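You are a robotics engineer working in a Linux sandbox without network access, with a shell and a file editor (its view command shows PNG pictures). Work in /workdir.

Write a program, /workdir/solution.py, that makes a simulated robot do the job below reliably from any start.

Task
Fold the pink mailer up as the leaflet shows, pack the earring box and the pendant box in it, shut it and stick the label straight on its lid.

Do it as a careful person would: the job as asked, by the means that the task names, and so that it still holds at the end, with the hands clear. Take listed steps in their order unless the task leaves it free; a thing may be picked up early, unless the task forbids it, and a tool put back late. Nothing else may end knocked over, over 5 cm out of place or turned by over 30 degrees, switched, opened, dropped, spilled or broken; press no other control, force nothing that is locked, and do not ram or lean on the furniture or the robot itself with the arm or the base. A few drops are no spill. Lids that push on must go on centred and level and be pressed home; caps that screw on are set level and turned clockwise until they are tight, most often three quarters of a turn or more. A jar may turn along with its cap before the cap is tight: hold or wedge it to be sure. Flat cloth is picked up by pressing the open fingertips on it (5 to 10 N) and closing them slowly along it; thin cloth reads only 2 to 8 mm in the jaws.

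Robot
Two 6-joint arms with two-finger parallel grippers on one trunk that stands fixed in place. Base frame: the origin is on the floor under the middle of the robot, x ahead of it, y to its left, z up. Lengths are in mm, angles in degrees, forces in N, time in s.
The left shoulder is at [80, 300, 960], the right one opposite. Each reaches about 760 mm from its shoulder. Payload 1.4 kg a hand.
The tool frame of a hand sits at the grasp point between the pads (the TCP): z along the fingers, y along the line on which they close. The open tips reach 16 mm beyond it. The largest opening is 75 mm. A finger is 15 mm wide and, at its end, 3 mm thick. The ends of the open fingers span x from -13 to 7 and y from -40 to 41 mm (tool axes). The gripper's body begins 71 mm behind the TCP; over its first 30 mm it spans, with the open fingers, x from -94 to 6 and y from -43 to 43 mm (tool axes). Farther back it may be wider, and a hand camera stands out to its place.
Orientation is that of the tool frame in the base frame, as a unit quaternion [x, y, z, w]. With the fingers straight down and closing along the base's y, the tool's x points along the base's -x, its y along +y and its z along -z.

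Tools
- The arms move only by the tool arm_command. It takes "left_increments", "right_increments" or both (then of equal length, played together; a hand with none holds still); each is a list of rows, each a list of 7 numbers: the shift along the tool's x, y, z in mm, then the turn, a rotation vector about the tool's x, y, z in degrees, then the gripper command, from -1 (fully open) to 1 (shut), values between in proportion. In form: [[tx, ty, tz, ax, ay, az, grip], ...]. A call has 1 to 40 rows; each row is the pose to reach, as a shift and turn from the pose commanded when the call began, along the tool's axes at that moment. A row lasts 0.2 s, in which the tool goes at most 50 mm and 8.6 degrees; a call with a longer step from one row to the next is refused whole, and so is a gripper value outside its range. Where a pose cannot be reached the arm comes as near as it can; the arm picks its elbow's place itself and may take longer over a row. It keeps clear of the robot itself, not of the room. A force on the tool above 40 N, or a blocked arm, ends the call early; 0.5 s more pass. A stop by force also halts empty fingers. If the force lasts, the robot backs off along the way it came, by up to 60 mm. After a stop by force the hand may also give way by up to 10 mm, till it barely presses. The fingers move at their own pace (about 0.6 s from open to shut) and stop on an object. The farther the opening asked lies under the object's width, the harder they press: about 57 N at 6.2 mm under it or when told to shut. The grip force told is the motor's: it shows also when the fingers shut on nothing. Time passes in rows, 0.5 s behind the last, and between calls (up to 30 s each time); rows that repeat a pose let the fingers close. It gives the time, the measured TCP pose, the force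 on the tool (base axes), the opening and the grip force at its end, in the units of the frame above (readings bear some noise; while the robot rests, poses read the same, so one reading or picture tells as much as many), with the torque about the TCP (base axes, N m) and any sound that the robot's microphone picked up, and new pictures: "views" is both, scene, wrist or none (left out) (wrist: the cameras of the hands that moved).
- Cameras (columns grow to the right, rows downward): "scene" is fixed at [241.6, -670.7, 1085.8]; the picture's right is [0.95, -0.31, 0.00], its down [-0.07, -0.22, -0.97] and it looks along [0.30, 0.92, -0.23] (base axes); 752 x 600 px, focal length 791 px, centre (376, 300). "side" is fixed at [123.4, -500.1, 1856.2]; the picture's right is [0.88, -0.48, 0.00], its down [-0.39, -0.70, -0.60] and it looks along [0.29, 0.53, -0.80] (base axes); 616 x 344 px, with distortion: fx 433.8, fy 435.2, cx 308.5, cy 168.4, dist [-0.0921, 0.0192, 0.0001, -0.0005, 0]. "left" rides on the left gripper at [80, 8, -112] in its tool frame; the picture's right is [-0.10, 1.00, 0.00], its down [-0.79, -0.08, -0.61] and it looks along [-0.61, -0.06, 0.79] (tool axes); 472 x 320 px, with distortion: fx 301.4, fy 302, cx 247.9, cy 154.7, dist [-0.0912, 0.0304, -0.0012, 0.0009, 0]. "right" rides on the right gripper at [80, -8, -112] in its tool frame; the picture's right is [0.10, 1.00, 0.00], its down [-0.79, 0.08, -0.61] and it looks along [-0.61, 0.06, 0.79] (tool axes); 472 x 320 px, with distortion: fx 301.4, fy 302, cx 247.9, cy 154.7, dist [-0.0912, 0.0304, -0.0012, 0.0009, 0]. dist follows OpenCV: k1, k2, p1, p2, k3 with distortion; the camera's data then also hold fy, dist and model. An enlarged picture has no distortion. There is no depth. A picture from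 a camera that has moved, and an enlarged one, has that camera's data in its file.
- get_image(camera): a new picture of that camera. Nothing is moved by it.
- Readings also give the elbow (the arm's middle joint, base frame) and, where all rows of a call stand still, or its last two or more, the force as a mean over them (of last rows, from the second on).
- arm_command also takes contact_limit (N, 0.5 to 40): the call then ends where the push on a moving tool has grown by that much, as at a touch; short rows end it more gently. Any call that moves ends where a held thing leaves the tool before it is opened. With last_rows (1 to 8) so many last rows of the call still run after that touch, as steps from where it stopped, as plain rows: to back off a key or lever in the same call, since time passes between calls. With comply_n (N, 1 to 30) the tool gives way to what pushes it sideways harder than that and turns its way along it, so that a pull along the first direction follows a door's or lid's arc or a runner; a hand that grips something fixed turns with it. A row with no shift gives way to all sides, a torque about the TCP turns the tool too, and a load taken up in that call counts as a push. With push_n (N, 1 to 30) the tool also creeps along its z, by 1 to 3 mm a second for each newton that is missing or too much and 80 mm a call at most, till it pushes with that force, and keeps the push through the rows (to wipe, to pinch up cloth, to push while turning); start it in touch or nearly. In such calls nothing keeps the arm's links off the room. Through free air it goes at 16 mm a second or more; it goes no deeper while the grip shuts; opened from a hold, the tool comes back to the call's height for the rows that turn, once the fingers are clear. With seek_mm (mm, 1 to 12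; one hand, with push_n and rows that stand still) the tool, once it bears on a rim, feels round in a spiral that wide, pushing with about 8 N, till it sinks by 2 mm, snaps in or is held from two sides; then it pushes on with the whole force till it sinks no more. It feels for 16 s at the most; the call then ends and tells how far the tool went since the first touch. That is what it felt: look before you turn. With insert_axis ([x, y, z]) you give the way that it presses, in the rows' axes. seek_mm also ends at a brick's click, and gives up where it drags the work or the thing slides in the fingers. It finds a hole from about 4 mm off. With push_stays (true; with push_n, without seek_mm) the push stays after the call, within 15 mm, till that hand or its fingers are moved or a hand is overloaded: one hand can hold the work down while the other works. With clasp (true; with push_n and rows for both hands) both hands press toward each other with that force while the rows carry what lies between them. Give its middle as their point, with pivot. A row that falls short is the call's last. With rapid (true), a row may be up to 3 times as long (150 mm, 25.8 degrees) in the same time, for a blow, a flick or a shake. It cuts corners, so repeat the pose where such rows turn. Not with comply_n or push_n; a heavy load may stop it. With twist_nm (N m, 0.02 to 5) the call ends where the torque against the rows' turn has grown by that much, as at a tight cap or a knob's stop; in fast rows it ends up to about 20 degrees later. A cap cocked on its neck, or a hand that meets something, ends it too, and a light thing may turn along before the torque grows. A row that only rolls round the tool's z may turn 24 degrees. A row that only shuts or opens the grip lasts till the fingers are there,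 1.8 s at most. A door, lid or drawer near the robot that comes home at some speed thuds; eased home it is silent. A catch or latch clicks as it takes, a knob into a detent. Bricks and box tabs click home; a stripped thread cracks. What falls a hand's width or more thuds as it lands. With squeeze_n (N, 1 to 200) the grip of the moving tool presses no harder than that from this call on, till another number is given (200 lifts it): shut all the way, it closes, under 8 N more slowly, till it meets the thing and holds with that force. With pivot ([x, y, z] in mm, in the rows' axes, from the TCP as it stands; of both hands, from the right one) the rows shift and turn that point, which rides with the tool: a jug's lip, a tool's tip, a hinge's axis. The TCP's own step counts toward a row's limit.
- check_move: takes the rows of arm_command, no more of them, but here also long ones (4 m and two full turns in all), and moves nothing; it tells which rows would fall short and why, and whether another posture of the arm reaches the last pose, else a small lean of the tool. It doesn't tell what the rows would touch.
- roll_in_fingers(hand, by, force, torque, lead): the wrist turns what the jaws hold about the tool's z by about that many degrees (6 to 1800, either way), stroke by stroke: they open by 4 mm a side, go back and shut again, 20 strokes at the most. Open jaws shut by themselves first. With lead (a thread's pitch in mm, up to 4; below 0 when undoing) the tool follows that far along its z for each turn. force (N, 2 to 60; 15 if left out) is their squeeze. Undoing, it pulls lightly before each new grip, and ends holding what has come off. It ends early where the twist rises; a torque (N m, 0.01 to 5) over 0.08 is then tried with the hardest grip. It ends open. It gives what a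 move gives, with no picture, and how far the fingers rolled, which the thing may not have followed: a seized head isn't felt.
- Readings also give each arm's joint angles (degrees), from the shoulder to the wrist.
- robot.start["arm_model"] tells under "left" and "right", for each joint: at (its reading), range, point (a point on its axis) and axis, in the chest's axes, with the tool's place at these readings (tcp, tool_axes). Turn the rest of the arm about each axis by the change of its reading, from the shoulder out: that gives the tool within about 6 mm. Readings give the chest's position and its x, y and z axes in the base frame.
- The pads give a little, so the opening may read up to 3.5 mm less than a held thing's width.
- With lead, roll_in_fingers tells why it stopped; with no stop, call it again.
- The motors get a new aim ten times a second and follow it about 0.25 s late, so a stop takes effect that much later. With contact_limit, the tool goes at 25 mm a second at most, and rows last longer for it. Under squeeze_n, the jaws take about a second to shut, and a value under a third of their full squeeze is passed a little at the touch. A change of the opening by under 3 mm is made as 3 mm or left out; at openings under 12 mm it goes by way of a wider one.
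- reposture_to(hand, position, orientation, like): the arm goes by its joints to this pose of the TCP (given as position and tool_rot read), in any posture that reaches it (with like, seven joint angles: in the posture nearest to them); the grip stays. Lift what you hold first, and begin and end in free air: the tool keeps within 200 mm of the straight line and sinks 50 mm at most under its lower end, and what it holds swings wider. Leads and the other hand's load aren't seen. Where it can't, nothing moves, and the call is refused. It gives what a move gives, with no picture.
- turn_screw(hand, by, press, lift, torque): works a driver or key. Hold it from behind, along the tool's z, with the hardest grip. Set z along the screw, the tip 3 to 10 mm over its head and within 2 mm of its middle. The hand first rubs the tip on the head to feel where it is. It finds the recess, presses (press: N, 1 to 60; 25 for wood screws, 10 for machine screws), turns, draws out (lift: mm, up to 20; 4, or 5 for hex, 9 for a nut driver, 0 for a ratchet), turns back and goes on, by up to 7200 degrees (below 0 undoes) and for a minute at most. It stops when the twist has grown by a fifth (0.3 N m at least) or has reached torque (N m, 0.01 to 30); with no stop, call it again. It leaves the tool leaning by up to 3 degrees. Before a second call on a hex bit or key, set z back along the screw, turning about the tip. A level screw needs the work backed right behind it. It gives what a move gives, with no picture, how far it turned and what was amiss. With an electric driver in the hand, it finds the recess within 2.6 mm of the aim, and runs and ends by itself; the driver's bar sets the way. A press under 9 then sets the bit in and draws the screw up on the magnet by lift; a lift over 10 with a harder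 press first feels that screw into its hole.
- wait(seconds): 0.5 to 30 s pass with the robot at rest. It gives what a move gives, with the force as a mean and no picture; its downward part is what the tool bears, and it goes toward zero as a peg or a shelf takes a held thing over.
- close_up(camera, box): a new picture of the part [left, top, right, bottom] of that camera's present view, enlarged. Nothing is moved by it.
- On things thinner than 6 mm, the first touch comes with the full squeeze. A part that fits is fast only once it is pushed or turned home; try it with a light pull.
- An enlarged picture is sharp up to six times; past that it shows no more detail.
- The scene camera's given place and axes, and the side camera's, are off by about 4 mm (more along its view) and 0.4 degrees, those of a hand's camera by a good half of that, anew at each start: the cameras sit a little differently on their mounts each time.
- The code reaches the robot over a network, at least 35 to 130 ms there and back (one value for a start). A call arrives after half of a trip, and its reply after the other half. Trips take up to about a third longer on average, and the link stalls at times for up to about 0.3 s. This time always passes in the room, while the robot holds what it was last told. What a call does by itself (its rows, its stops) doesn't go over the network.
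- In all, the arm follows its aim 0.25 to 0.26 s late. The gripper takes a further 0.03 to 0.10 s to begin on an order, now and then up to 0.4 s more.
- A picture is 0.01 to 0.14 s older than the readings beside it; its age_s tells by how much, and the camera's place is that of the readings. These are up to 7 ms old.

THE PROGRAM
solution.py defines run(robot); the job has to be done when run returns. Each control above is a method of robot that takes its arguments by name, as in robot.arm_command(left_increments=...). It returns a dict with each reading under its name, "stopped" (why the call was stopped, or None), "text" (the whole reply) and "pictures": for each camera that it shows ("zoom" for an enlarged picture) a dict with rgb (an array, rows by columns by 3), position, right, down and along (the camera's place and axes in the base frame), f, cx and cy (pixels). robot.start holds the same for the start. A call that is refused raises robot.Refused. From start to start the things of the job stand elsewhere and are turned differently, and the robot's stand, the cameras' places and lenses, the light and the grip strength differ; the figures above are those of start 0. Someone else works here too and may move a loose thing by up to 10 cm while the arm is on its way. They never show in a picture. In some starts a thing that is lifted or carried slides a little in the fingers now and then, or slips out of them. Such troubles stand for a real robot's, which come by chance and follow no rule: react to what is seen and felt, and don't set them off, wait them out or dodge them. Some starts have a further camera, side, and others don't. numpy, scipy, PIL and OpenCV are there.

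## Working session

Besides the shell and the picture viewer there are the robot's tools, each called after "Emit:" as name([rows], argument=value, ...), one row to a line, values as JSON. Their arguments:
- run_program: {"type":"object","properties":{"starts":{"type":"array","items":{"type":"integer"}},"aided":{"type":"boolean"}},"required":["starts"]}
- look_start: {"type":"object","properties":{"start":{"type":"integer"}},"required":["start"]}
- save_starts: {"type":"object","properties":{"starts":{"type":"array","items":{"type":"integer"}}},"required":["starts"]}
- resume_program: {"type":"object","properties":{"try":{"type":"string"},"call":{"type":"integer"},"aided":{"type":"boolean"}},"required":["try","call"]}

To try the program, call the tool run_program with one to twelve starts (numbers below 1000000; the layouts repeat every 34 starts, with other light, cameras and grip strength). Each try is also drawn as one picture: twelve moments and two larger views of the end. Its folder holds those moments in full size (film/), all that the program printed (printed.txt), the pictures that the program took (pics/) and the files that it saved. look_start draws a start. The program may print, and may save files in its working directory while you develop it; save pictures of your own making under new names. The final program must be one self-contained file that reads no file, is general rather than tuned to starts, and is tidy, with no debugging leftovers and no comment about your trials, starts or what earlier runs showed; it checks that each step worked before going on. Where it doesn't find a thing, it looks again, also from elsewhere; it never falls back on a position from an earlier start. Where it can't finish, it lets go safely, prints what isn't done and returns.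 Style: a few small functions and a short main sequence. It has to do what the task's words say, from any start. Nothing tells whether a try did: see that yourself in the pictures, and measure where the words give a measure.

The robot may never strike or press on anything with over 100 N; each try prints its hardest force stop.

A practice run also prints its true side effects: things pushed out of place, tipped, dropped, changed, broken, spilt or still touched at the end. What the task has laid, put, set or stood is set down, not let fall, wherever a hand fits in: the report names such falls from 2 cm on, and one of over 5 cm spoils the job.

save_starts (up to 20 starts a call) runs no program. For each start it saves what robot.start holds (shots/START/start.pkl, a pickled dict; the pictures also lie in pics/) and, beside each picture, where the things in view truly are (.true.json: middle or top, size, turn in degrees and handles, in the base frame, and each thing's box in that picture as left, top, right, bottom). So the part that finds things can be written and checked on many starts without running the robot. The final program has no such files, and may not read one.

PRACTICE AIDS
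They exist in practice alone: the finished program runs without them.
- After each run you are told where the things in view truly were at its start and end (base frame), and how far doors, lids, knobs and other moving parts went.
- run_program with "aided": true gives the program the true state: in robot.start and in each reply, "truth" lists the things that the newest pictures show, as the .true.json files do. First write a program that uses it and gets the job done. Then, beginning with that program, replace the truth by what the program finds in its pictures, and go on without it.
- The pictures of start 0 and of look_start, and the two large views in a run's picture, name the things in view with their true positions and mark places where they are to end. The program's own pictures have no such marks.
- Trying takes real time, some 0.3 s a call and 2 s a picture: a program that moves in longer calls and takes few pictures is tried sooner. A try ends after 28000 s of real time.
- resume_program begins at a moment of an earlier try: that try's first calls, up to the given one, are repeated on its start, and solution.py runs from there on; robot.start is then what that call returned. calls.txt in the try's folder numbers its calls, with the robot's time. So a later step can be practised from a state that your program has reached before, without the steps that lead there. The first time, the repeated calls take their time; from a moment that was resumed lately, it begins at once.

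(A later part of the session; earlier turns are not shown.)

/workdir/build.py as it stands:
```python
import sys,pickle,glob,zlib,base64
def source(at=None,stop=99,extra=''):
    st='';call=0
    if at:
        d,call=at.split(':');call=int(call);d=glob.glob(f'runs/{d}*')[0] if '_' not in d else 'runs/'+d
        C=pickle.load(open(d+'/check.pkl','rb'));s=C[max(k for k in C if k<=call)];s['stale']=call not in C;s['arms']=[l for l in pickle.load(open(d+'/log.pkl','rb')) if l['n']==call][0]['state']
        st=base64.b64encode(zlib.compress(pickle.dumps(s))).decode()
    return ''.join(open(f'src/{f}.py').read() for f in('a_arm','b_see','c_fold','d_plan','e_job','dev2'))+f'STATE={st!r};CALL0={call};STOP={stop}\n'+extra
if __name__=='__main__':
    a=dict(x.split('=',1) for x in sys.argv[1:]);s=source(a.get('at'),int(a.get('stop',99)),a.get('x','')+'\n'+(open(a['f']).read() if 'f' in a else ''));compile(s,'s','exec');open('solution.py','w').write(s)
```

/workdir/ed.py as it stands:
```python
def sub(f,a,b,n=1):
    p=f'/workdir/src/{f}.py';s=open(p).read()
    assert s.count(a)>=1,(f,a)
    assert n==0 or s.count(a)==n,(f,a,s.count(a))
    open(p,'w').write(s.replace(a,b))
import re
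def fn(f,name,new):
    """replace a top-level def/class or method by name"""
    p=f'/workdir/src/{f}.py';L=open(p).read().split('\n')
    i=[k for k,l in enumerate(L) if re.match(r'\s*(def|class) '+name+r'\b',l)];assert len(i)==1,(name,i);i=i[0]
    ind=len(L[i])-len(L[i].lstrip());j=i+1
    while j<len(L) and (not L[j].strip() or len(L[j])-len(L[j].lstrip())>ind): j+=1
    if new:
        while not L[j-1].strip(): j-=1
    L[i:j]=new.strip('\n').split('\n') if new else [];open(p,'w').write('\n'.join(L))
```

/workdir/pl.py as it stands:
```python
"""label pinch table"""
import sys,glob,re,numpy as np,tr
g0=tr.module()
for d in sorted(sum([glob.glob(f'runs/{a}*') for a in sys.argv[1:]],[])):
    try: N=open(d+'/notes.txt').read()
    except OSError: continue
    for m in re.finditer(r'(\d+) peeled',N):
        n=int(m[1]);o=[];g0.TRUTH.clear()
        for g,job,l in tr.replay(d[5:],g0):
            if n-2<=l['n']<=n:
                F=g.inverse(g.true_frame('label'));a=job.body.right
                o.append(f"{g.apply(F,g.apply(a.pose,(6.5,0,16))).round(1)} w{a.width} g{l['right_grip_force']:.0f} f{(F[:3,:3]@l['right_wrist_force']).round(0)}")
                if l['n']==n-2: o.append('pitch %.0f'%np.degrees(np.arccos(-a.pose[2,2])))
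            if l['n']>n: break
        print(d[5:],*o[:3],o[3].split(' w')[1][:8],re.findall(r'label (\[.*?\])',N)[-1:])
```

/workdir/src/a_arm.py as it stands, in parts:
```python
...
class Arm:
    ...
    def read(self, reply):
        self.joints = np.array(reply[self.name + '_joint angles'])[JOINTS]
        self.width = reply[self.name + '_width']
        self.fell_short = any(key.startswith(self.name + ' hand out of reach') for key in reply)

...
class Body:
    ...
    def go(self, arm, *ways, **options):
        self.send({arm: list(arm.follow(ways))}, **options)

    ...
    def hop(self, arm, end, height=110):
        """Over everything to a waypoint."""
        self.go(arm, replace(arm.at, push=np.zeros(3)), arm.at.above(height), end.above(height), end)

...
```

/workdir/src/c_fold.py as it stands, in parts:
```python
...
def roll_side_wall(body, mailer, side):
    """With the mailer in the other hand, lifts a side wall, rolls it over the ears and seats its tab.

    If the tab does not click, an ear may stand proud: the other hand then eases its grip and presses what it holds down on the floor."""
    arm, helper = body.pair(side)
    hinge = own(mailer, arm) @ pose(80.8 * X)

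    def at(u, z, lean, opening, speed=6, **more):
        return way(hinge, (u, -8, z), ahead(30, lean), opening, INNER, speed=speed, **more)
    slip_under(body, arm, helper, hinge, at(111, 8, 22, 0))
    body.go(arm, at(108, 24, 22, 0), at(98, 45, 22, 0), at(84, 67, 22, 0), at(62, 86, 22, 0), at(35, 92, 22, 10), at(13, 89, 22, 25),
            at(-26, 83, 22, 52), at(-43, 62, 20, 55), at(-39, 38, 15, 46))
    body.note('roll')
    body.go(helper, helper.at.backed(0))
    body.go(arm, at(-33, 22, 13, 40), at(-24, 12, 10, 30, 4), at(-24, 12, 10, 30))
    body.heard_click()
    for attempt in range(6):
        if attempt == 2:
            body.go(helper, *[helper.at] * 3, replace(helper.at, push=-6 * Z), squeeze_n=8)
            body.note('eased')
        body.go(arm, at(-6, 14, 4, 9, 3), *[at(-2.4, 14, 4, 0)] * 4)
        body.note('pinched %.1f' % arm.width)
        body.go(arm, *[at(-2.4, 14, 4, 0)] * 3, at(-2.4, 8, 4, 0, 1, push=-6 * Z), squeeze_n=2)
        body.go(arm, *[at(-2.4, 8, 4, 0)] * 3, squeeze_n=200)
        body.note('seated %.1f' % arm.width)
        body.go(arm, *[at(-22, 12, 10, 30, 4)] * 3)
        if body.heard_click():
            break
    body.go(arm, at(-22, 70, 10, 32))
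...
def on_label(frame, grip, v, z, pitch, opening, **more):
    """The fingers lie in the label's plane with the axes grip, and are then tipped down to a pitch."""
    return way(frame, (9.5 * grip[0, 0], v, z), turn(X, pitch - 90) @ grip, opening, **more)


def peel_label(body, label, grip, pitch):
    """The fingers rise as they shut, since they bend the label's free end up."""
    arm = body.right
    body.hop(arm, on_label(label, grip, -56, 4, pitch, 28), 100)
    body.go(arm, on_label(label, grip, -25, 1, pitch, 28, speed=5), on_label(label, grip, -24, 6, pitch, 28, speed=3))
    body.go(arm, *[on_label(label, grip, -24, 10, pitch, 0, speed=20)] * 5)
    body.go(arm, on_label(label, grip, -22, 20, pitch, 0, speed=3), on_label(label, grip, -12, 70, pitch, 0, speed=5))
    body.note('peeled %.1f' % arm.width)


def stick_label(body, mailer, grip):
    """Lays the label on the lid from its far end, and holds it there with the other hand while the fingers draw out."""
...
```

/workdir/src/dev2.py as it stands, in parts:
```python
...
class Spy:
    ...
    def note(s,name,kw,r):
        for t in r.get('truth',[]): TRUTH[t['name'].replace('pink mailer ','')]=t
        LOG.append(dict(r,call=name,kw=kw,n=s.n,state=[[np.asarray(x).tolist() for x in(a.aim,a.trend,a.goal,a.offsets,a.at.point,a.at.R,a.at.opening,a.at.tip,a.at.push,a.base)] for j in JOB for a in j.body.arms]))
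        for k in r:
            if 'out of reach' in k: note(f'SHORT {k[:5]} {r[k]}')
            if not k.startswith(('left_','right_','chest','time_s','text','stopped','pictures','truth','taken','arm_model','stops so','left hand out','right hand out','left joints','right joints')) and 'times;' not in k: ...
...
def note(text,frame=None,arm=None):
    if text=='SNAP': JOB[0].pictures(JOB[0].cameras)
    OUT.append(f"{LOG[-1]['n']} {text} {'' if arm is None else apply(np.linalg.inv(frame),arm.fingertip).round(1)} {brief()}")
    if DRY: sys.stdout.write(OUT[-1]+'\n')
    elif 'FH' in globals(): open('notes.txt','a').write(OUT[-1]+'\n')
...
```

```bash
cd /workdir && python - <<'EOF'
from ed import *
fn('c_fold','peel_label','''
def peel_label(body, label, grip, pitch):
    """The fingers shut gently, since they bend the label's free end up, and squeeze hard only once it is coming off."""
    arm = body.right
    body.hop(arm, on_label(label, grip, -56, 4, pitch, 28), 100)
    body.go(arm, on_label(label, grip, -25, 1, pitch, 28, speed=5))
    body.go(arm, *[on_label(label, grip, -25, 1, pitch, 0, speed=20)] * 5, squeeze_n=7)
    body.go(arm, *(on_label(label, grip, v, z, pitch, 0, speed=2) for v, z in ((-24, 6), (-24, 10), (-22, 20))))
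    body.go(arm, on_label(label, grip, -12, 70, pitch, 0, speed=5), squeeze_n=200)
    body.note('peeled %.1f' % arm.width)
''')
sub('c_fold','''    """With the mailer in the other hand, lifts a side wall, rolls it over the ears and seats its tab.

    If the tab does not click, an ear may stand proud: the other hand then eases its grip and presses what it holds down on the floor."""''','''    """With the mailer in the other hand, lifts a side wall, rolls it over the ears and seats its tab until that clicks."""''')
sub('c_fold','''    for attempt in range(6):
        if attempt == 2:
            body.go(helper, *[helper.at] * 3, replace(helper.at, push=-6 * Z), squeeze_n=8)
            body.note('eased')
''','''    for _ in range(6):
''')
s=open('pl.py').read()
s=s.replace("if n-2<=l['n']<=n:","if n-3<=l['n']<=n:").replace("if l['n']==n-2: o.append","if l['n']==n-3: o.append").replace("*o[:3],o[3].split(' w')[1][:8]","*o[:3],o[3].split(' w')[1][:8],o[4].split(' w')[1][:8]")
open('pl.py','w').write(s)
EOF
python build.py x="TRIES=4"; cat src/b_see.py; cat ns.py
```

```text
def mirrored(half):
    return half + [(-u, v) for u, v in reversed(half)]


def cut_blank():
    """The panels by name: the panel each hangs on, the direction and distance of its crease, and its corners when flat."""
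    panels = {'floor': (None, Y, 0, mirrored([(80.8, -51), (80.8, 51)])),
              'front': ('floor', -Y, 51, mirrored([(78.4, -108.3), (78.4, -51)])),
              'back': ('floor', Y, 51, mirrored([(78.4, 51), (78.4, 109.4)])),
              'lid': ('back', Y, 109.4, mirrored([(72.5, 109.4), (72.5, 209)])),
              'tuck': ('lid', Y, 209, mirrored([(68.8, 209), (68.8, 246), (62, 258), (50, 263)]))}
    ear = [(78.4, 51), (121, 51), (125.5, 57), (125.5, 92), (100, 107), (78.4, 108)]
    for side in (1, -1):
        for name, parent, corners in (
                ('wall', 'floor', [(80.8, -51.8), (138.8, -51.8), (138.8, 51.8), (80.8, 51.8)]),
                ('rim', ('wall', side), [(138.8, -49), (143.6, -49), (143.6, 49), (138.8, 49)]),
                ('lining', ('rim', side), [(143.6, -48.8), (200.3, -46), (200.3, 46), (143.6, 48.8)]),
                ('front ear', 'front', [(u, -v) for u, v in ear]),
                ('back ear', 'back', ear),
                ('wing', 'lid', [(72.5, 110), (90, 115.8), (108, 133.3), (122.6, 154.3), (122.6, 187.5), (72.5, 205)])):
            panels[name, side] = parent, side * X, corners[0][0], [(side * u, v) for u, v in corners]
    return panels


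PANELS = cut_blank()


def folded(angles):
    """The panels' corners in the mailer's frame, with its creases at these angles. A wall's rim and lining turn as far as the wall."""
    frames, faces = {None: pose(0.75 * Z)}, []
    angles = {**angles, **{(name, side): angles.get(('wall', side), 0) for name in ('rim', 'lining') for side in (1, -1)}}
    for name, (parent, out, distance, corners) in PANELS.items():
        frames[name] = frames[parent] @ pose(distance * out, turn(np.cross(out, Z), angles.get(name, 0))) @ pose(-distance * out)
        faces.append(apply(frames[name], np.c_[(corners + corners[-1:] * 4)[:8], np.zeros(8)]))
    return np.array(faces)


def cuboid(width, length, height):
    square = np.array([(1, -1, 0), (1, 1, 0), (-1, 1, 0), (-1, -1, 0)]) * (width / 2, length / 2, 0)
    sides = [[a, b, b + height * Z, a + height * Z] for a, b in zip(square, np.roll(square, 1, 0))]
    return np.array([square + height * Z] + sides * (height > 0))


def rim_points(faces, count):
    return np.linspace(faces, np.roll(faces, 1, 1), count, endpoint=False).reshape(-1, 3)


def outside(polygons, points):
    """How far points lie outside the nearest of some convex polygons."""
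    corners = polygons[..., 0] + 1j * polygons[..., 1]
    edges = np.roll(corners, 1, 1) - corners
    offsets = ((points[..., 0] + 1j * points[..., 1])[..., None, None] - corners) * np.exp(-1j * np.angle(edges))
    beyond = offsets.imag * np.copysign(abs(edges), (corners.conj() * edges).imag.sum(1, keepdims=True)) < 0
    return (abs(offsets - offsets.real.clip(0, abs(edges))).min(-1) * np.where(beyond.any(-1), 1, -1)).min(-1)


def signed_distance(mask):
    return np.where(mask, 0.5 - ndimage.distance_transform_edt(mask), ndimage.distance_transform_edt(~mask) - 0.5)


def sample(image, pixels):
    return ndimage.map_coordinates(image, np.moveaxis(pixels, -1, 0)[::-1], order=1, mode='nearest', output=float)


def painted(shape, polygons):
    image = np.zeros(shape, np.uint8)
    for polygon in polygons:
        cv2.fillConvexPoly(image, cv2.convexHull(np.int32(np.clip(polygon, -9000, 9000) * 16)), 1, shift=4)
    return image > 0


BLANK_MAP = ndimage.gaussian_filter(signed_distance(painted((1600, 1600), [2 * f[:, :2] + 800 for f in folded({})])), 1) / 2


def off_blank(frame, points):
    """How far points lie outside the flat blank."""
    return sample(BLANK_MAP, 2 * apply(inverse(frame), points)[..., :2] + 800)


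def grown(mask, pixels):
    return cv2.dilate(np.uint8(mask), cv2.getStructuringElement(cv2.MORPH_ELLIPSE, (2 * pixels + 1,) * 2)) > 0


def patches(mask):
    return [contour[:, 0] for contour in cv2.findContours(np.uint8(mask), cv2.RETR_EXTERNAL, cv2.CHAIN_APPROX_NONE)[0]]


def filled(mask):
    """The mask without holes, and without the notches that print leaves in a convex patch."""
    return ndimage.binary_fill_holes(mask) | painted(mask.shape, [
        patch for patch in patches(mask) if cv2.contourArea(patch) > 0.85 * cv2.contourArea(cv2.convexHull(patch))])


def border(mask, least):
    """The pixels round the patches of a mask that have at least this area, moved out to its very edge."""
    pixels = np.vstack([np.zeros((0, 2), int)] + [patch for patch in patches(mask) if cv2.contourArea(patch) > least])
    pixels = pixels[((pixels > 1) & (pixels < np.subtract(mask.shape[::-1], 2))).all(1)]
    inward = np.stack([cv2.Sobel(np.float32(mask), -1, *axis, ksize=5)[pixels[:, 1], pixels[:, 0]] for axis in ((1, 0), (0, 1))], -1)
    return pixels - 0.15 * unit(inward + 1e-6)


def thinned(points, most):
    return points[np.linspace(0, len(points) - 1, min(most, len(points)), dtype=int)]


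@dataclass(eq=False)
class Camera:
    """A camera: the arm that it rides on, how far it is off its given place, how it shows the table and where the gripper."""
    name: str
    arm: Arm = None
    error: np.ndarray = field(default_factory=lambda: np.zeros(6))
    grey: np.ndarray = None
    gripper: np.ndarray = None


class View:
    """One picture and the geometry of its camera."""

    def __init__(self, camera, picture):
        self.camera = camera
        self.rgb = cv2.GaussianBlur(np.float32(picture['rgb']), (0, 0), 0.8)
        self.shape = self.rgb.shape[:2]
        self.lens = np.array([[picture['f'], 0, picture['cx']], [0, picture.get('fy', picture['f']), picture['cy']], [0, 0, 1]])
        self.distortion = np.array(picture.get('dist', np.zeros(5)), float)
        self.given = pose(picture['position'], Rotation.from_matrix(np.transpose([picture[k] for k in ('right', 'down', 'along')])).as_matrix())
        if arm := camera.arm:
            self.links, self.given = arm.links, inverse(arm.forward(arm.joints)) @ arm.base @ self.given
        self.locate()

    def locate(self):
        self.place = self.given @ nudge(self.camera.error)
        if arm := self.camera.arm:
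            self.place = arm.forward(self.links + arm.offsets) @ self.place

    def pixels(self, points):
        x, y, z = np.moveaxis(apply(inverse(self.place), points), -1, 0)
        x, y = x / np.maximum(z, 5), y / np.maximum(z, 5)
        k1, k2, p1, p2, _ = self.distortion
        r = np.minimum(x * x + y * y, 1.5)
        stretch = 1 + k1 * r + k2 * r * r + 2 * p1 * np.clip(y, -1, 1) + 2 * p2 * np.clip(x, -1, 1)
        return np.stack([x * stretch + p2 * r, y * stretch + p1 * r], -1) * self.lens.diagonal()[:2] + self.lens[:2, 2]

    def rays(self, pixels):
        return np.c_[cv2.undistortPoints(pixels[:, None].astype(float), self.lens, self.distortion)[:, 0], np.ones(len(pixels))]

    def ground(self, rays, height):
        rays = rays @ self.place[:3, :3].T
        return self.place[:3, 3] + rays * ((TABLE + height - self.place[2, 3]) / np.minimum(rays[:, 2:], -0.01))

    def at(self, image, points):
        """What an image of this view holds at a grid of points; 0 outside the picture."""
        return cv2.remap(np.float32(image), np.float32(self.pixels(points)), None, cv2.INTER_LINEAR)

    @property
    def tones(self):
        return np.moveaxis(self.rgb / self.camera.grey, -1, 0)

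    @cached_property
    def pink(self):
        r, g, b = self.tones
        return (r - g > 0.05 + 0.1 * g) & (b > 0.88 * g) & (b - g < 0.55 * (r - g))

    @cached_property
    def purple(self):
        r, g, b = self.tones
        return (b - g > 0.05 + 0.2 * g) & (r > g) & (b > r)

    @cached_property
    def dark(self):
        return (self.tones.max(0) < 0.55) & ~self.pink & ~self.purple

    @cached_property
    def lightness(self):
        """How light each pixel is against its wider surroundings."""
        light = self.rgb.min(-1)
        return light / cv2.medianBlur(np.uint8(np.where(self.dark, np.median(light[~self.dark]), light)), 151).clip(1)

    @cached_property
    def white(self):
        return self.lightness > 1.15

    @cached_property
    def black(self):
        black = self.dark & (self.lightness < 0.5) & ~self.camera.gripper
        return black & ndimage.binary_opening(ndimage.binary_fill_holes(black), iterations=2)

    @cached_property
    def plain(self):
        smooth = cv2.GaussianBlur(np.log(self.rgb + 10), (0, 0), 1)
        return (cv2.morphologyEx(smooth, cv2.MORPH_GRADIENT, np.ones((5, 5))).max(-1) < 0.12) & ~self.dark


CELL = 5
GRID = np.stack(np.meshgrid(np.arange(0, 950, CELL), np.arange(-650, 650, CELL), TABLE, indexing='ij'), -1)[:, :, 0]


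def learn_camera(camera, views):
    views = [view for view in views if view.camera is camera]
    colours = np.vstack([view.at(view.rgb, GRID[80:125, 60:210]).reshape(-1, 3) for view in views])
    colours = colours[np.ptp(colours, axis=1) < 0.17 * colours.max(1)]
    camera.grey = np.median(colours[colours[:, 1] > 0.65 * np.percentile(colours[:, 1], 85)], axis=0)
    camera.gripper = grown(np.mean([view.dark for view in views], axis=0) > 0.75, 5) & bool(camera.arm)


def share(views, colour, height=0):
    """For each cell at this height over the table, the share of the hands' views in which it has a colour."""
    points, views = GRID + height * Z, [view for view in views if view.camera.arm]
    weights = [view.at(~view.camera.gripper, points) * (unit(view.place[:3, 3] - points)[..., 2] - 0.25).clip(0) for view in views]
    return sum(weight * view.at(getattr(view, colour), points) for view, weight in zip(views, weights)) / (sum(weights) + 0.02)


class Sighting:
    """The outline of a thing's colour in one view, within reach of where its faces are thought to be."""

    def __init__(self, view, colour, faces, reach):
        self.view = view
        self.scale = np.linalg.norm(faces[0, 0] - view.place[:3, 3]) / view.lens[0, 0]
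        mask = ndimage.binary_fill_holes(view.pink) if colour == 'pink' else filled(getattr(view, colour))
        hidden = view.camera.gripper | (view.purple & ~mask)
        if colour == 'pink':
            hidden |= ndimage.binary_opening(view.dark, iterations=2)
        hidden[[0, -1]] = hidden[:, [0, -1]] = True
        self.distances = signed_distance(mask | grown(hidden, 3)).clip(0)
        pixels = border(mask, 400 / self.scale ** 2)
        near = outside(view.pixels(faces), pixels) * self.scale < reach
        self.pixels = thinned(pixels[near & (sample(grown(hidden, 5), pixels) == 0)], 200)

    def misses(self, faces):
        return self.scale * np.r_[outside(self.view.pixels(faces), self.pixels), sample(self.distances, self.view.pixels(rim_points(faces, 3)))]


@dataclass(eq=False)
class Thing:
    """A box of a size or, with no size, the mailer with its creases at angles."""
    name: str
    colour: str
    size: tuple = None
    height: float = 0
    frame: np.ndarray = None
    angles: dict = field(default_factory=dict)
    seen: dict = field(default_factory=dict)

    def shape(self, angles=()):
        return cuboid(*self.size) if self.size else folded({**self.angles, **dict(angles)})

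    @property
    def faces(self):
        return apply(self.frame, self.shape())

    def spot(self, views):
        """Finds the thing roughly, as a patch of its colour and outline anywhere on the table."""
        shape = self.shape()
        reach = int(abs(shape).max() / CELL) + 10
        points = CELL * (np.indices((2 * reach + 1,) * 2).transpose(1, 2, 0) - reach)
        off = outside(shape[:1] if self.size else shape, points)
        flower = (np.linalg.norm(points, axis=-1) < 9) & (self.colour == 'black')
        pattern = np.float32((2.0 * (off < 1) - (off < 18) - 4 * flower) / (off < 1).sum())
        evidence, yaws = np.float32(share(views, self.colour, self.height + shape[0, 0, 2])), range(0, 360, 6)
        scores = np.array([cv2.filter2D(evidence, -1, ndimage.rotate(pattern, yaw, reshape=False, order=1)) for yaw in yaws])
        k, i, j = np.unravel_index(scores.argmax(), scores.shape)
        note(f'spot {self.name} {scores.max():.2f}')
        if scores.max() < 0.25:
            raise Mishap(f'the {self.name} is not in sight')
        self.frame = lying(*GRID[i, j, :2], yaws[k], self.height)

    def search(self, views):
        """Finds the thing roughly within a hand's width of where it was."""
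        sightings, shape = [Sighting(view, self.colour, self.faces, 130) for view in views], self.shape()
        shifts = range(-110, 111, 20)
        self.frame = min((self.frame @ nudge((x, y, 0, 0, 0, yaw)) for x, y, yaw in product(shifts, shifts, range(-30, 31, 15))),
                         key=lambda frame: sum(abs(s.misses(apply(frame, shape))).clip(0, 30).sum() for s in sightings))

    def fit(self, views, folds=()):
        """Fits place and creases to the outlines, if it can. The creases in folds may have gone to those angles."""
        folds = dict(folds)
        creases = list({**self.angles, **folds})
        spread = np.array([10, 10, 5] + [25 if crease in folds else 5 for crease in creases])

        def faces(x):
            return apply(lying(*x[:3], self.height), self.shape(zip(creases, x[3:])))

        def misses(x):
            now = faces(x)
            return [sighting.misses(now) for sighting in sightings]

        def refine(guess):
            change = 0.0 * spread
            for scale in (6, 1.5):
                result = least_squares(lambda d: np.r_[softened(np.concatenate(misses(guess + d * spread)), scale), 2 * d],
                                       change, max_nfev=15, ftol=1e-4)
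                change = result.x
            return result.cost + abs(guess - after).max() / 3, list(guess + change * spread)
        before, after = (np.r_[place_of(self.frame), [{**self.angles, **new}.get(crease, 0) for crease in creases]] for new in ({}, folds))
        guesses = np.linspace(after, before, 3 if folds else 1)
        sightings = [Sighting(view, self.colour, np.vstack([faces(guess) for guess in guesses]), 10 if self.size else 25) for view in views]
        x = min(map(refine, guesses))[1]
        found = sum(len(sighting.pixels) for sighting in sightings) > 100 + 3 * np.sum(abs(np.concatenate(misses(x))) > 4.5)
        note(f'fit {self.name[:4]} {sum(len(sighting.pixels) for sighting in sightings)} {np.sum(abs(np.concatenate(misses(x))) > 4.5)}')
        if found:
            self.frame, self.seen = lying(*x[:3], self.height), dict(zip(creases, x[3:]))
            self.angles.update({crease: angle if angle and self.seen[crease] / angle > 0.75 else self.seen[crease] for crease, angle in folds.items()})
        return found

    def follow(self, views, folds=()):
        if self.fit(views, folds):
            return True
        self.search(views)
        return self.fit(views, folds)


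def calibrate(views, blank):
    """Fits the joints' offsets, the cameras' errors and the blank's place to the blank's outline in all views.

    Gives that place and the share of the outline that it explains."""
    edges, blank_spot = {}, pose(blank[:3, 3])
    for view in views:
        pixels = border(view.pink, 1500)
        pixels = pixels[sample(grown(~grown(~view.dark & ~view.purple, 2), 7), pixels) == 0]
        if len(pixels) > 50:
            edges[view] = view.rays(thinned(pixels, 130))
    cameras = list(dict.fromkeys(view.camera for view in views))
    arms = [camera.arm for camera in cameras if camera.arm]
    spread = np.array([(0.7, 0.7, 0.7, 4, 2, 4), (14, 7, 4, 0.3, 1, 0)] * len(arms)
                      + [np.multiply((3, 3, 6, 0.4, 0.4, 0.4), 0.55 if camera.arm else 1) for camera in cameras])

    def misses(x):
        rows = iter(x[3:].reshape(-1, 6) * spread)
        for arm in arms:
            arm.offsets, arm.base = next(rows), blank_spot @ nudge(next(rows)) @ inverse(blank_spot)
        for camera in cameras:
            camera.error = next(rows)
        for view in views:
            view.locate()
        return off_blank(lying(*x[:3]), np.vstack([view.ground(rays, 1.2) for view, rays in edges.items()]))
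    x = np.r_[place_of(blank), np.zeros(spread.size)]
    first = abs(misses(x)) < 60
    for scale in (12, 4, 1):
        near = abs(misses(x)) < 4 * scale
        x = least_squares(lambda x: np.r_[softened(misses(x)[near], scale), 2.5 * scale ** 0.5 * x[3:]], x, max_nfev=25, ftol=1e-5).x
    note(f'calibrated {np.mean(abs(misses(x)[first]) < 2.5):.2f}')
    return lying(*x[:3]), np.mean(abs(misses(x)[first]) < 2.5)


def softened(misses, scale):
    """Misses whose squares grow ever more slowly beyond scale."""
    return np.sign(misses) * scale * np.sqrt(np.log1p((misses / scale) ** 2))
"""python ns.py RUN [starts] : notes, shortened"""
import sys,glob,re
def short(d,full=False):
    out=[]
    for l in open(d+'/notes.txt'):
        l=re.sub(r'\s+',' ',l).replace('[ ','[').replace(' ]',']').strip()
        m=re.match(r'\d+ fit \w+ (\d+) (\d+)(.*)',l)
        if m and int(m[1])>130+4*int(m[2]): l=m[3].strip()
        m=re.match(r'\d+ err \[(\S+) (\S+) (\S+)\](.*)',l)
        if m and max(abs(float(x)) for x in m.groups()[:3])<2.5: l=m[4].strip()
        if re.match(r'\d+ (go|spot.* 0\.[4-9]|spot.* 1\.)',l): l=''
        if l: out.append(l)
    return out
if __name__=='__main__':
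    for d in sorted(glob.glob(f'runs/{sys.argv[1]}*')):
        sel=[a.split(':') for a in sys.argv[2:] if a.split(':')[0]==d.split('start')[1]]
        if len(sys.argv)>2 and not sel: continue
        try: o=short(d)
        except OSError: print(d,'no notes');continue
        if not sel: o=[l for l in o if re.search(r': |GAVE|DONE|unreach|SHORT|calib|stopped|thud|\d err',l)];o=[re.sub(r'( [lr]?[A-Z][A-Za-z]{0,2}-?\d+[,\d-]*)+$','',l)[:90] for l in o]
        elif len(sel[0])>1:
            n=0;a,b=map(int,(sel[0][1:]+[9999])[:2]);o=[l for l in o if a<=(n:=int(l.split()[0]) if l.split()[0].isdigit() else n)<=b]
        print('==',d[5:],' | '.join(o))
```

Emit:
run_program(starts=[48,52,53,54,55,57,59,60,61,63,64,66], aided=true)

```text
start 48: the program ran to its end; ended at 1088 s after 397 calls; force stops 0; side effects: none; picture: runs/106_start48/film.png
truly, at the start (base frame, mm): pink mailer middle [488.0, -34.0, 741.0], turned -51.0 degrees; earring box middle [376.0, 245.0, 749.0], turned 154.0 degrees; pink mailer inside top [491.0, -32.0, 742.0], turned -51.0 degrees; pendant box middle [479.0, 231.0, 749.0], turned 94.0 degrees; label middle [584.0, -318.0, 802.0], turned -128.0 degrees; pink mailer left inner wall middle [379.0, 99.0, 741.0], turned to -0.0 degrees (shut 90.0, open 0.0); pink mailer left wall top middle [398.0, 75.0, 741.0], turned to -0.0 degrees (shut 90.0, open 0.0); pink mailer front wall middle [427.0, -85.0, 741.0], turned to 0.0 degrees (shut 90.0, open 0.0); pink mailer left front ear middle [364.0, -6.0, 741.0], turned to -0.0 degrees (shut 90.0, open 0.0); pink mailer left outer wall middle [418.0, 51.0, 741.0], turned to -0.0 degrees (shut 90.0, open 0.0); pink mailer right front ear middle [492.0, -162.0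, 741.0], turned to -0.0 degrees (shut 90.0, open 0.0); pink mailer left back ear middle [485.0, 93.0, 741.0], turned to 0.0 degrees (shut 90.0, open 0.0); daisy clay bead middle [435.0, 320.0, 748.0], turned -90.0 degrees; pink mailer right outer wall middle [558.0, -119.0, 741.0], turned to -0.0 degrees (shut 90.0, open 0.0); pink mailer left lid wing middle [552.0, 140.0, 741.0], turned to 0.0 degrees (shut 90.0, open 0.0); brass spacer bead middle [435.0, 380.0, 744.0], turned -90.0 degrees
truly, at the end (base frame, mm): pink mailer middle [421.0, 8.0, 741.0], turned -100.0 degrees; earring box middle [426.0, 46.0, 751.0], turned -101.0 degrees; pink mailer inside top [425.0, 7.0, 742.0], turned -100.0 degrees; pendant box middle [418.0, -22.0, 751.0], turned 76.0 degrees; label middle [423.0, -15.0, 798.0], turned -101.0 degrees; daisy clay bead middle [435.0, 320.0, 748.0], turned -90.0 degrees; pink mailer right wall top middle [406.0, -70.0, 799.0], turned to 89.2 degrees (shut 90.0, open 0.0); pink mailer left wall top middle [435.0, 85.0, 799.0], turned to 89.5 degrees (shut 90.0, open 0.0); pink mailer left front ear middle [406.0, 90.0, 769.0], turned to 89.4 degrees (shut 90.0, open 0.0); pink mailer right outer wall middle [406.0, -72.0, 770.0], turned to 89.5 degrees (shut 90.0, open 0.0); pink mailer right front ear middle [378.0, -64.0, 769.0], turned to 89.4 degrees (shut 90.0, open 0.0); pink mailer right inner wall middle [407.0, -67.0, 771.0], turned to 90.1 degrees (shut 90.0, open 0.0); pink mailer right lid wing middle [408.0, -63.0, 775.0], turned to 91.0 degrees (shut 90.0, open 0.0); brass spacer bead middle [435.0, 380.0, 744.0], turned -90.0 degrees; pink mailer left outer wall middle [435.0, 87.0, 770.0], turned to 89.5 degrees (shut 90.0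, open 0.0); pink mailer right back ear middle [434.0, -75.0, 768.0], turned to 89.5 degrees (shut 90.0, open 0.0)
truly, parts that move: pink mailer left inner wall turns from 90 (shut) to 0 (open) degrees: -0 at the start, -0 to 105.4 on the way, 89.8 at the end; pink mailer left wall top turns from 90 (shut) to 0 (open) degrees: -0 at the start, -0 to 100.5 on the way, 89.5 at the end; pink mailer front wall turns from 90 (shut) to 0 (open) degrees: 0 at the start, 0 to 163.5 on the way, 89.3 at the end; pink mailer left front ear turns from 90 (shut) to 0 (open) degrees: -0 at the start, -77.4 to 172.1 on the way, 89.4 at the end; pink mailer left outer wall turns from 90 (shut) to 0 (open) degrees: -0 at the start, -0.1 to 90.3 on the way, 89.5 at the end; pink mailer right front ear turns from 90 (shut) to 0 (open) degrees: -0 at the start, -77.4 to 172.1 on the way, 89.4 at the end; pink mailer left back ear turns from 90 (shut) to 0 (open) degrees: 0 at the start, -1.2 to 172 on the way, 89.5 at the end; pink mailer right outer wall turns from 90 (shut) to 0 (open) degrees: -0 at the start, -0 to 89.7 on the way, 89.5 at the end
397 DONE

start 52: the program ran to its end; ended at 925 s after 357 calls; force stops 0; side effects: none; picture: runs/106_start52/film.png
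truly, at the start (base frame, mm): pink mailer middle [473.0, 115.0, 741.0], turned -93.0 degrees; earring box middle [376.0, 347.0, 749.0], turned -171.0 degrees; pink mailer inside top [477.0, 115.0, 742.0], turned -93.0 degrees; pendant box middle [635.0, 308.0, 749.0], turned -42.0 degrees; label middle [506.0, -230.0, 802.0], turned -72.0 degrees; pink mailer right front ear middle [389.0, 19.0, 741.0], turned to -0.0 degrees (shut 90.0, open 0.0); pink mailer front wall middle [393.0, 119.0, 741.0], turned to 0.0 degrees (shut 90.0, open 0.0); pink mailer left front ear middle [400.0, 220.0, 741.0], turned to -0.0 degrees (shut 90.0, open 0.0); pink mailer right wall top middle [465.0, -26.0, 741.0], turned to -0.0 degrees (shut 90.0, open 0.0); pink mailer right inner wall middle [464.0, -56.0, 741.0], turned to -0.0 degrees (shut 90.0, open 0.0); pink mailer right outer wall middle [467.0, 5.0, 741.0], turned to -0.0 degrees (shut 90.0, open 0.0); pink mailer left outer wall middle [478.0, 225.0, 741.0], turned to -0.0 degrees (shut 90.0, open 0.0); pink mailer left wall top middle [480.0, 256.0, 741.0], turned to -0.0 degrees (shut 90.0, open 0.0); pink mailer left inner wall middle [482.0, 287.0, 741.0], turned to -0.0 degrees (shut 90.0, open 0.0); daisy clay bead middle [435.0, 420.0, 748.0], turned -90.0 degrees; pink mailer right back ear middle [546.0, 11.0, 741.0], turned to 0.0 degrees (shut 90.0, open 0.0)
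truly, at the end (base frame, mm): pink mailer middle [394.0, 1.0, 741.0], turned -84.0 degrees; pink mailer inside top [398.0, 2.0, 742.0], turned -84.0 degrees; pendant box middle [399.0, -30.0, 751.0], turned -88.0 degrees; label middle [401.0, -23.0, 798.0], turned -83.0 degrees; pink mailer left wall top middle [385.0, 80.0, 799.0], turned to 87.4 degrees (shut 90.0, open 0.0); pink mailer right wall top middle [403.0, -77.0, 799.0], turned to 88.3 degrees (shut 90.0, open 0.0); pink mailer right front ear middle [374.0, -80.0, 769.0], turned to 89.4 degrees (shut 90.0, open 0.0); pink mailer left outer wall middle [385.0, 82.0, 770.0], turned to 89.5 degrees (shut 90.0, open 0.0); pink mailer left inner wall middle [386.0, 77.0, 771.0], turned to 91.8 degrees (shut 90.0, open 0.0); pink mailer left lid wing middle [386.0, 73.0, 775.0], turned to 90.7 degrees (shut 90.0, open 0.0); pink mailer right outer wall middle [403.0, -79.0, 770.0], turned to 89.5 degrees (shut 90.0, open 0.0); pink mailer right lid wing middle [402.0, -71.0, 775.0], turned to 89.0 degrees (shut 90.0, open 0.0); pink mailer right inner wall middle [402.0, -74.0, 771.0], turned to 91.0 degrees (shut 90.0, open 0.0); pink mailer left back ear middle [414.0, 83.0, 768.0], turned to 89.5 degrees (shut 90.0, open 0.0); black clay slug middle [435.0, -370.0, 747.0], turned -90.0 degrees; label stand middle [507.0, -230.0, 771.0], turned -72.0 degrees
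truly, parts that move: pink mailer right front ear turns from 90 (shut) to 0 (open) degrees: -0 at the start, -75.8 to 172.1 on the way, 89.4 at the end; pink mailer front wall turns from 90 (shut) to 0 (open) degrees: 0 at the start, 0 to 163 on the way, 89.4 at the end; pink mailer left front ear turns from 90 (shut) to 0 (open) degrees: -0 at the start, -75.8 to 172.1 on the way, 89.5 at the end; pink mailer right wall top turns from 90 (shut) to 0 (open) degrees: -0 at the start, -0 to 101 on the way, 88.3 at the end; pink mailer right inner wall turns from 90 (shut) to 0 (open) degrees: -0 at the start, -0 to 105.4 on the way, 91 at the end; pink mailer right outer wall turns from 90 (shut) to 0 (open) degrees: -0 at the start, -0.1 to 89.7 on the way, 89.5 at the end; pink mailer left outer wall turns from 90 (shut) to 0 (open) degrees: -0 at the start, -0 to 90.3 on the way, 89.5 at the end; pink mailer left wall top turns from 90 (shut) to 0 (open) degrees: -0 at the start, -0 to 100.3 on the way, 87.4 at the end
357 DONE

start 53: the program ran to its end; ended at 966 s after 371 calls; force stops 0; side effects: none; picture: runs/106_start53/film.png
truly, at the start (base frame, mm): pink mailer middle [355.0, -110.0, 741.0], turned -64.0 degrees; earring box middle [425.0, 213.0, 749.0], turned -21.0 degrees; pink mailer inside top [358.0, -108.0, 742.0], turned -64.0 degrees; pendant box middle [552.0, 91.0, 750.0], turned -145.0 degrees; label middle [557.0, -379.0, 802.0], turned -116.0 degrees; pen finial middle [375.0, 400.0, 747.0], turned -90.0 degrees; brass spacer bead middle [375.0, 490.0, 744.0], turned -90.0 degrees; pink mailer front wall middle [283.0, -145.0, 741.0], turned to -0.0 degrees (shut 90.0, open 0.0); pink mailer right front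 ear middle [328.0, -235.0, 741.0], turned to -0.0 degrees (shut 90.0, open 0.0); brass spacer bead middle [385.0, 330.0, 744.0], turned -90.0 degrees; pink mailer right outer wall middle [403.0, -209.0, 741.0], turned to -0.0 degrees (shut 90.0, open 0.0); pink mailer left front ear middle [241.0, -54.0, 741.0], turned to -0.0 degrees (shut 90.0, open 0.0); pink mailer right wall top middle [416.0, -237.0, 741.0], turned to -0.0 degrees (shut 90.0, open 0.0); marble pen holder middle [485.0, 430.0, 761.0], turned -90.0 degrees; daisy clay bead middle [385.0, 270.0, 748.0], turned -90.0 degrees; pink clay bead middle [455.0, 330.0, 746.0], turned -90.0 degrees
truly, at the end (base frame, mm): pink mailer middle [387.0, 13.0, 741.0], turned -94.0 degrees; earring box middle [394.0, 50.0, 751.0], turned 85.0 degrees; pink mailer inside top [391.0, 13.0, 742.0], turned -94.0 degrees; pendant box middle [382.0, -15.0, 751.0], turned -96.0 degrees; label middle [388.0, -11.0, 799.0], turned -93.0 degrees; daisy clay bead middle [385.0, 270.0, 748.0], turned -90.0 degrees; brass spacer bead middle [385.0, 330.0, 744.0], turned -90.0 degrees; pink mailer right wall top middle [382.0, -65.0, 799.0], turned to 88.3 degrees (shut 90.0, open 0.0); pink mailer left wall top middle [392.0, 92.0, 799.0], turned to 88.2 degrees (shut 90.0, open 0.0); pink mailer right front ear middle [353.0, -63.0, 769.0], turned to 89.4 degrees (shut 90.0, open 0.0); white clay bead middle [455.0, 270.0, 745.0], turned -90.0 degrees; pink mailer left front ear middle [363.0, 94.0, 769.0], turned to 89.4 degrees (shut 90.0, open 0.0); pink mailer right outer wall middle [382.0, -68.0, 770.0], turned to 89.5 degrees (shut 90.0, open 0.0); pen finial middle [375.0, 400.0, 747.0], turned -90.0 degrees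; pink mailer right inner wall middle [382.0, -63.0, 771.0], turned to 90.9 degrees (shut 90.0, open 0.0); pink mailer right lid wing middle [382.0, -59.0, 775.0], turned to 90.8 degrees (shut 90.0, open 0.0)
truly, parts that move: pink mailer front wall turns from 90 (shut) to 0 (open) degrees: -0 at the start, -0 to 163.8 on the way, 89.2 at the end; pink mailer right front ear turns from 90 (shut) to 0 (open) degrees: -0 at the start, -78.2 to 172.1 on the way, 89.4 at the end; pink mailer right outer wall turns from 90 (shut) to 0 (open) degrees: -0 at the start, -0.2 to 89.7 on the way, 89.5 at the end; pink mailer left front ear turns from 90 (shut) to 0 (open) degrees: -0 at the start, -78.2 to 172.1 on the way, 89.4 at the end; pink mailer right wall top turns from 90 (shut) to 0 (open) degrees: -0 at the start, -0 to 100.5 on the way, 88.3 at the end; pink mailer right inner wall turns from 90 (shut) to 0 (open) degrees: -0 at the start, -0 to 105 on the way, 90.9 at the end; pink mailer back wall turns from 90 (shut) to 0 (open) degrees: -0 at the start, -1.1 to 92.2 on the way, 91.2 at the end; pink mailer right back ear turns from 90 (shut) to 0 (open) degrees: 0 at the start, 0 to 172 on the way, 89.5 at the end
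371 DONE

start 54: the program ran to its end; ended at 1002 s after 386 calls; force stops 0; side effects: none; picture: runs/106_start54/film.png
truly, at the start (base frame, mm): pink mailer middle [470.0, -91.0, 741.0], turned -108.0 degrees; earring box middle [510.0, 180.0, 749.0], turned 92.0 degrees; pink mailer inside top [474.0, -92.0, 742.0], turned -108.0 degrees; pendant box middle [641.0, 80.0, 749.0], turned -117.0 degrees; label middle [522.0, -400.0, 802.0], turned -92.0 degrees; brass spacer bead middle [475.0, 490.0, 744.0], turned -90.0 degrees; pink mailer right front ear middle [364.0, -162.0, 741.0], turned to -0.0 degrees (shut 90.0, open 0.0); pink mailer right inner wall middle [416.0, -254.0, 741.0], turned to -0.0 degrees (shut 90.0, open 0.0); pen finial middle [475.0, 400.0, 747.0], turned -90.0 degrees; pink mailer right wall top middle [425.0, -225.0, 741.0], turned to -0.0 degrees (shut 90.0, open 0.0); pink mailer right outer wall middle [435.0, -195.0, 741.0], turned to -0.0 degrees (shut 90.0, open 0.0); brass spacer bead middle [485.0, 330.0, 744.0], turned -90.0 degrees; pink mailer front wall middle [395.0, -66.0, 741.0], turned to 0.0 degrees (shut 90.0, open 0.0); ink refill middle [585.0, 570.0, 777.0], turned -90.0 degrees; pink mailer right back ear middle [512.0, -211.0, 741.0], turned to 0.0 degrees (shut 90.0, open 0.0); marble pen holder middle [585.0, 430.0, 761.0], turned -90.0 degrees
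truly, at the end (base frame, mm): pink mailer middle [390.0, -16.0, 741.0], turned -96.0 degrees; earring box middle [400.0, 20.0, 751.0], turned 81.0 degrees; pink mailer inside top [394.0, -16.0, 742.0], turned -96.0 degrees; pendant box middle [386.0, -46.0, 751.0], turned -99.0 degrees; label middle [388.0, -40.0, 798.0], turned -95.0 degrees; pink mailer right wall top middle [382.0, -94.0, 799.0], turned to 87.8 degrees (shut 90.0, open 0.0); pink mailer left wall top middle [398.0, 62.0, 799.0], turned to 90.2 degrees (shut 90.0, open 0.0); pink mailer left front ear middle [369.0, 65.0, 769.0], turned to 89.5 degrees (shut 90.0, open 0.0); pink mailer right front ear middle [353.0, -91.0, 769.0], turned to 89.5 degrees (shut 90.0, open 0.0); pink mailer right outer wall middle [382.0, -97.0, 770.0], turned to 89.5 degrees (shut 90.0, open 0.0); pink mailer right inner wall middle [382.0, -91.0, 771.0], turned to 91.5 degrees (shut 90.0, open 0.0); pink mailer right lid wing middle [382.0, -88.0, 775.0], turned to 91.6 degrees (shut 90.0, open 0.0); pink mailer left outer wall middle [398.0, 65.0, 770.0], turned to 89.5 degrees (shut 90.0, open 0.0); pink mailer left lid wing middle [397.0, 56.0, 775.0], turned to 89.0 degrees (shut 90.0, open 0.0); pink mailer left inner wall middle [398.0, 59.0, 771.0], turned to 89.1 degrees (shut 90.0, open 0.0); pink mailer right back ear middle [410.0, -97.0, 768.0], turned to 89.5 degrees (shut 90.0, open 0.0)
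truly, parts that move: pink mailer right front ear turns from 90 (shut) to 0 (open) degrees: -0 at the start, -74.1 to 172.1 on the way, 89.5 at the end; pink mailer right inner wall turns from 90 (shut) to 0 (open) degrees: -0 at the start, -0 to 105.8 on the way, 91.5 at the end; pink mailer right wall top turns from 90 (shut) to 0 (open) degrees: -0 at the start, -0 to 100.3 on the way, 87.8 at the end; pink mailer right outer wall turns from 90 (shut) to 0 (open) degrees: -0 at the start, -0 to 89.7 on the way, 89.5 at the end; pink mailer front wall turns from 90 (shut) to 0 (open) degrees: 0 at the start, 0 to 164.3 on the way, 89.3 at the end; pink mailer right back ear turns from 90 (shut) to 0 (open) degrees: 0 at the start, 0 to 172 on the way, 89.5 at the end; pink mailer left front ear turns from 90 (shut) to 0 (open) degrees: -0 at the start, -74.1 to 172.1 on the way, 89.5 at the end; pink mailer left inner wall turns from 90 (shut) to 0 (open) degrees: -0 at the start, -0 to 104.3 on the way, 89.1 at the end
386 DONE

start 55: the program ran to its end; ended at 318 s after 150 calls; force stops 0; side effects: mailer is still touched; picture: runs/106_start55/film.png
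truly, at the start (base frame, mm): pink mailer middle [347.0, 28.0, 741.0], turned -65.0 degrees; earring box middle [546.0, 319.0, 749.0], turned 11.0 degrees; pink mailer inside top [351.0, 30.0, 742.0], turned -65.0 degrees; pendant box middle [308.0, 329.0, 749.0], turned -29.0 degrees; label middle [499.0, -162.0, 802.0], turned -113.0 degrees; pink mailer front wall middle [275.0, -5.0, 741.0], turned to 0.0 degrees (shut 90.0, open 0.0); pink mailer right front ear middle [318.0, -96.0, 741.0], turned to -0.0 degrees (shut 90.0, open 0.0); pink mailer left inner wall middle [276.0, 185.0, 741.0], turned to -0.0 degrees (shut 90.0, open 0.0); pink mailer left wall top middle [289.0, 157.0, 741.0], turned to -0.0 degrees (shut 90.0, open 0.0); pink mailer left outer wall middle [302.0, 128.0, 741.0], turned to -0.0 degrees (shut 90.0, open 0.0); pink mailer right outer wall middle [393.0, -72.0, 741.0], turned to -0.0 degrees (shut 90.0, open 0.0); pink mailer right wall top middle [406.0, -100.0, 741.0], turned to -0.0 degrees (shut 90.0, open 0.0); pink mailer left back ear middle [377.0, 152.0, 741.0], turned to 0.0 degrees (shut 90.0, open 0.0); pink mailer left front ear middle [234.0, 87.0, 741.0], turned to -0.0 degrees (shut 90.0, open 0.0); pink mailer right inner wall middle [419.0, -128.0, 741.0], turned to -0.0 degrees (shut 90.0, open 0.0); pink mailer right back ear middle [460.0, -31.0, 741.0], turned to 0.0 degrees (shut 90.0, open 0.0)
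truly, at the end (base frame, mm): pink mailer middle [390.0, 74.0, 741.0], turned -118.0 degrees; earring box middle [546.0, 319.0, 749.0], turned 11.0 degrees; pink mailer inside top [394.0, 73.0, 742.0], turned -118.0 degrees; pendant box middle [308.0, 329.0, 749.0], turned -29.0 degrees; label middle [499.0, -162.0, 802.0], turned -113.0 degrees; pink mailer right back ear middle [423.0, -32.0, 763.0], turned to 86.6 degrees (shut 90.0, open 0.0); pink mailer right outer wall middle [339.0, -23.0, 741.0], turned to 0.3 degrees (shut 90.0, open 0.0); pink mailer right wall top middle [325.0, -51.0, 741.0], turned to 0.8 degrees (shut 90.0, open 0.0); pink mailer front wall middle [346.0, 97.0, 770.0], turned to 92.8 degrees (shut 90.0, open 0.0); pink mailer left front ear middle [379.0, 189.0, 769.0], turned to -37.8 degrees (shut 90.0, open 0.0); pink mailer right inner wall middle [311.0, -78.0, 742.0], turned to 0.8 degrees (shut 90.0, open 0.0); pink mailer back wall middle [461.0, 37.0, 741.0], turned to 0.1 degrees (shut 90.0, open 0.0); pink mailer right front ear middle [290.0, 19.0, 769.0], turned to -37.9 degrees (shut 90.0, open 0.0); pink mailer left outer wall middle [441.0, 172.0, 741.0], turned to -0.0 degrees (shut 90.0, open 0.0); pink mailer right lid wing middle [489.0, -83.0, 741.0], turned to 1.0 degrees (shut 90.0, open 0.0); pink mailer left wall top middle [456.0, 200.0, 741.0], turned to 0.1 degrees (shut 90.0, open 0.0)
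truly, parts that move: pink mailer front wall turns from 90 (shut) to 0 (open) degrees: 0 at the start, 0 to 161.5 on the way, 92.8 at the end; pink mailer right front ear turns from 90 (shut) to 0 (open) degrees: -0 at the start, -71.7 to 3.4 on the way, -37.9 at the end; pink mailer left inner wall turns from 90 (shut) to 0 (open) degrees: -0 at the start, -0 to 0.1 on the way, 0.1 at the end; pink mailer left wall top turns from 90 (shut) to 0 (open) degrees: -0 at the start, -0 to 0.2 on the way, 0.1 at the end; pink mailer left outer wall turns from 90 (shut) to 0 (open) degrees: -0 at the start, -0.1 to 0.6 on the way, -0 at the end; pink mailer right outer wall turns from 90 (shut) to 0 (open) degrees: -0 at the start, -0.2 to 7.2 on the way, 0.3 at the end; pink mailer right wall top turns from 90 (shut) to 0 (open) degrees: -0 at the start, -0 to 1.3 on the way, 0.8 at the end; pink mailer left back ear turns from 90 (shut) to 0 (open) degrees: 0 at the start, 0 to 0.7 on the way, 0.6 at the end
150 GAVE UP stand the front wall up

start 57: the program ran to its end; ended at 1040 s after 403 calls; force stops 0; side effects: none; picture: runs/106_start57/film.png
truly, at the start (base frame, mm): pink mailer middle [297.0, -32.0, 741.0], turned -77.0 degrees; earring box middle [383.0, 261.0, 749.0], turned -177.0 degrees; pink mailer inside top [301.0, -31.0, 742.0], turned -77.0 degrees; pendant box middle [493.0, 202.0, 749.0], turned 30.0 degrees; label middle [532.0, -274.0, 802.0], turned -51.0 degrees; pink mailer right outer wall middle [322.0, -139.0, 741.0], turned to -0.0 degrees (shut 90.0, open 0.0); pink mailer right wall top middle [329.0, -169.0, 741.0], turned to -0.0 degrees (shut 90.0, open 0.0); pink mailer right back ear middle [396.0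, -112.0, 741.0], turned to 0.0 degrees (shut 90.0, open 0.0); pink mailer right front ear middle [244.0, -148.0, 741.0], turned to -0.0 degrees (shut 90.0, open 0.0); pink mailer left back ear middle [350.0, 84.0, 741.0], turned to 0.0 degrees (shut 90.0, open 0.0); pink mailer right inner wall middle [336.0, -199.0, 741.0], turned to -0.0 degrees (shut 90.0, open 0.0); pink mailer left inner wall middle [257.0, 136.0, 741.0], turned to -0.0 degrees (shut 90.0, open 0.0); pink mailer left wall top middle [264.0, 106.0, 741.0], turned to -0.0 degrees (shut 90.0, open 0.0); pink mailer front wall middle [219.0, -50.0, 741.0], turned to 0.0 degrees (shut 90.0, open 0.0); pink mailer back wall middle [375.0, -13.0, 741.0], turned to -0.0 degrees (shut 90.0, open 0.0); pink mailer left lid wing middle [431.0, 97.0, 741.0], turned to 0.0 degrees (shut 90.0, open 0.0)
truly, at the end (base frame, mm): pink mailer middle [380.0, -89.0, 741.0], turned -77.0 degrees; earring box middle [376.0, -55.0, 751.0], turned 100.0 degrees; pink mailer inside top [384.0, -88.0, 742.0], turned -77.0 degrees; pendant box middle [388.0, -117.0, 751.0], turned 102.0 degrees; label middle [386.0, -109.0, 798.0], turned -78.0 degrees; black clay slug middle [335.0, -420.0, 747.0], turned -90.0 degrees; purple clay slug middle [405.0, -425.0, 747.0], turned -90.0 degrees; pink mailer left wall top middle [363.0, -12.0, 799.0], turned to 88.7 degrees (shut 90.0, open 0.0); pink mailer right wall top middle [397.0, -166.0, 799.0], turned to 88.7 degrees (shut 90.0, open 0.0); pink mailer right front ear middle [369.0, -172.0, 769.0], turned to 89.4 degrees (shut 90.0, open 0.0); pink mailer left outer wall middle [363.0, -10.0, 770.0], turned to 89.5 degrees (shut 90.0, open 0.0); white clay slug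 middle [335.0, -485.0, 747.0], turned -90.0 degrees; pink mailer left front ear middle [335.0, -19.0, 769.0], turned to 89.4 degrees (shut 90.0, open 0.0); pink mailer left inner wall middle [364.0, -15.0, 771.0], turned to 90.6 degrees (shut 90.0, open 0.0); pink mailer left lid wing middle [365.0, -19.0, 775.0], turned to 90.8 degrees (shut 90.0, open 0.0); pink mailer left back ear middle [391.0, -6.0, 768.0], turned to 89.5 degrees (shut 90.0, open 0.0)
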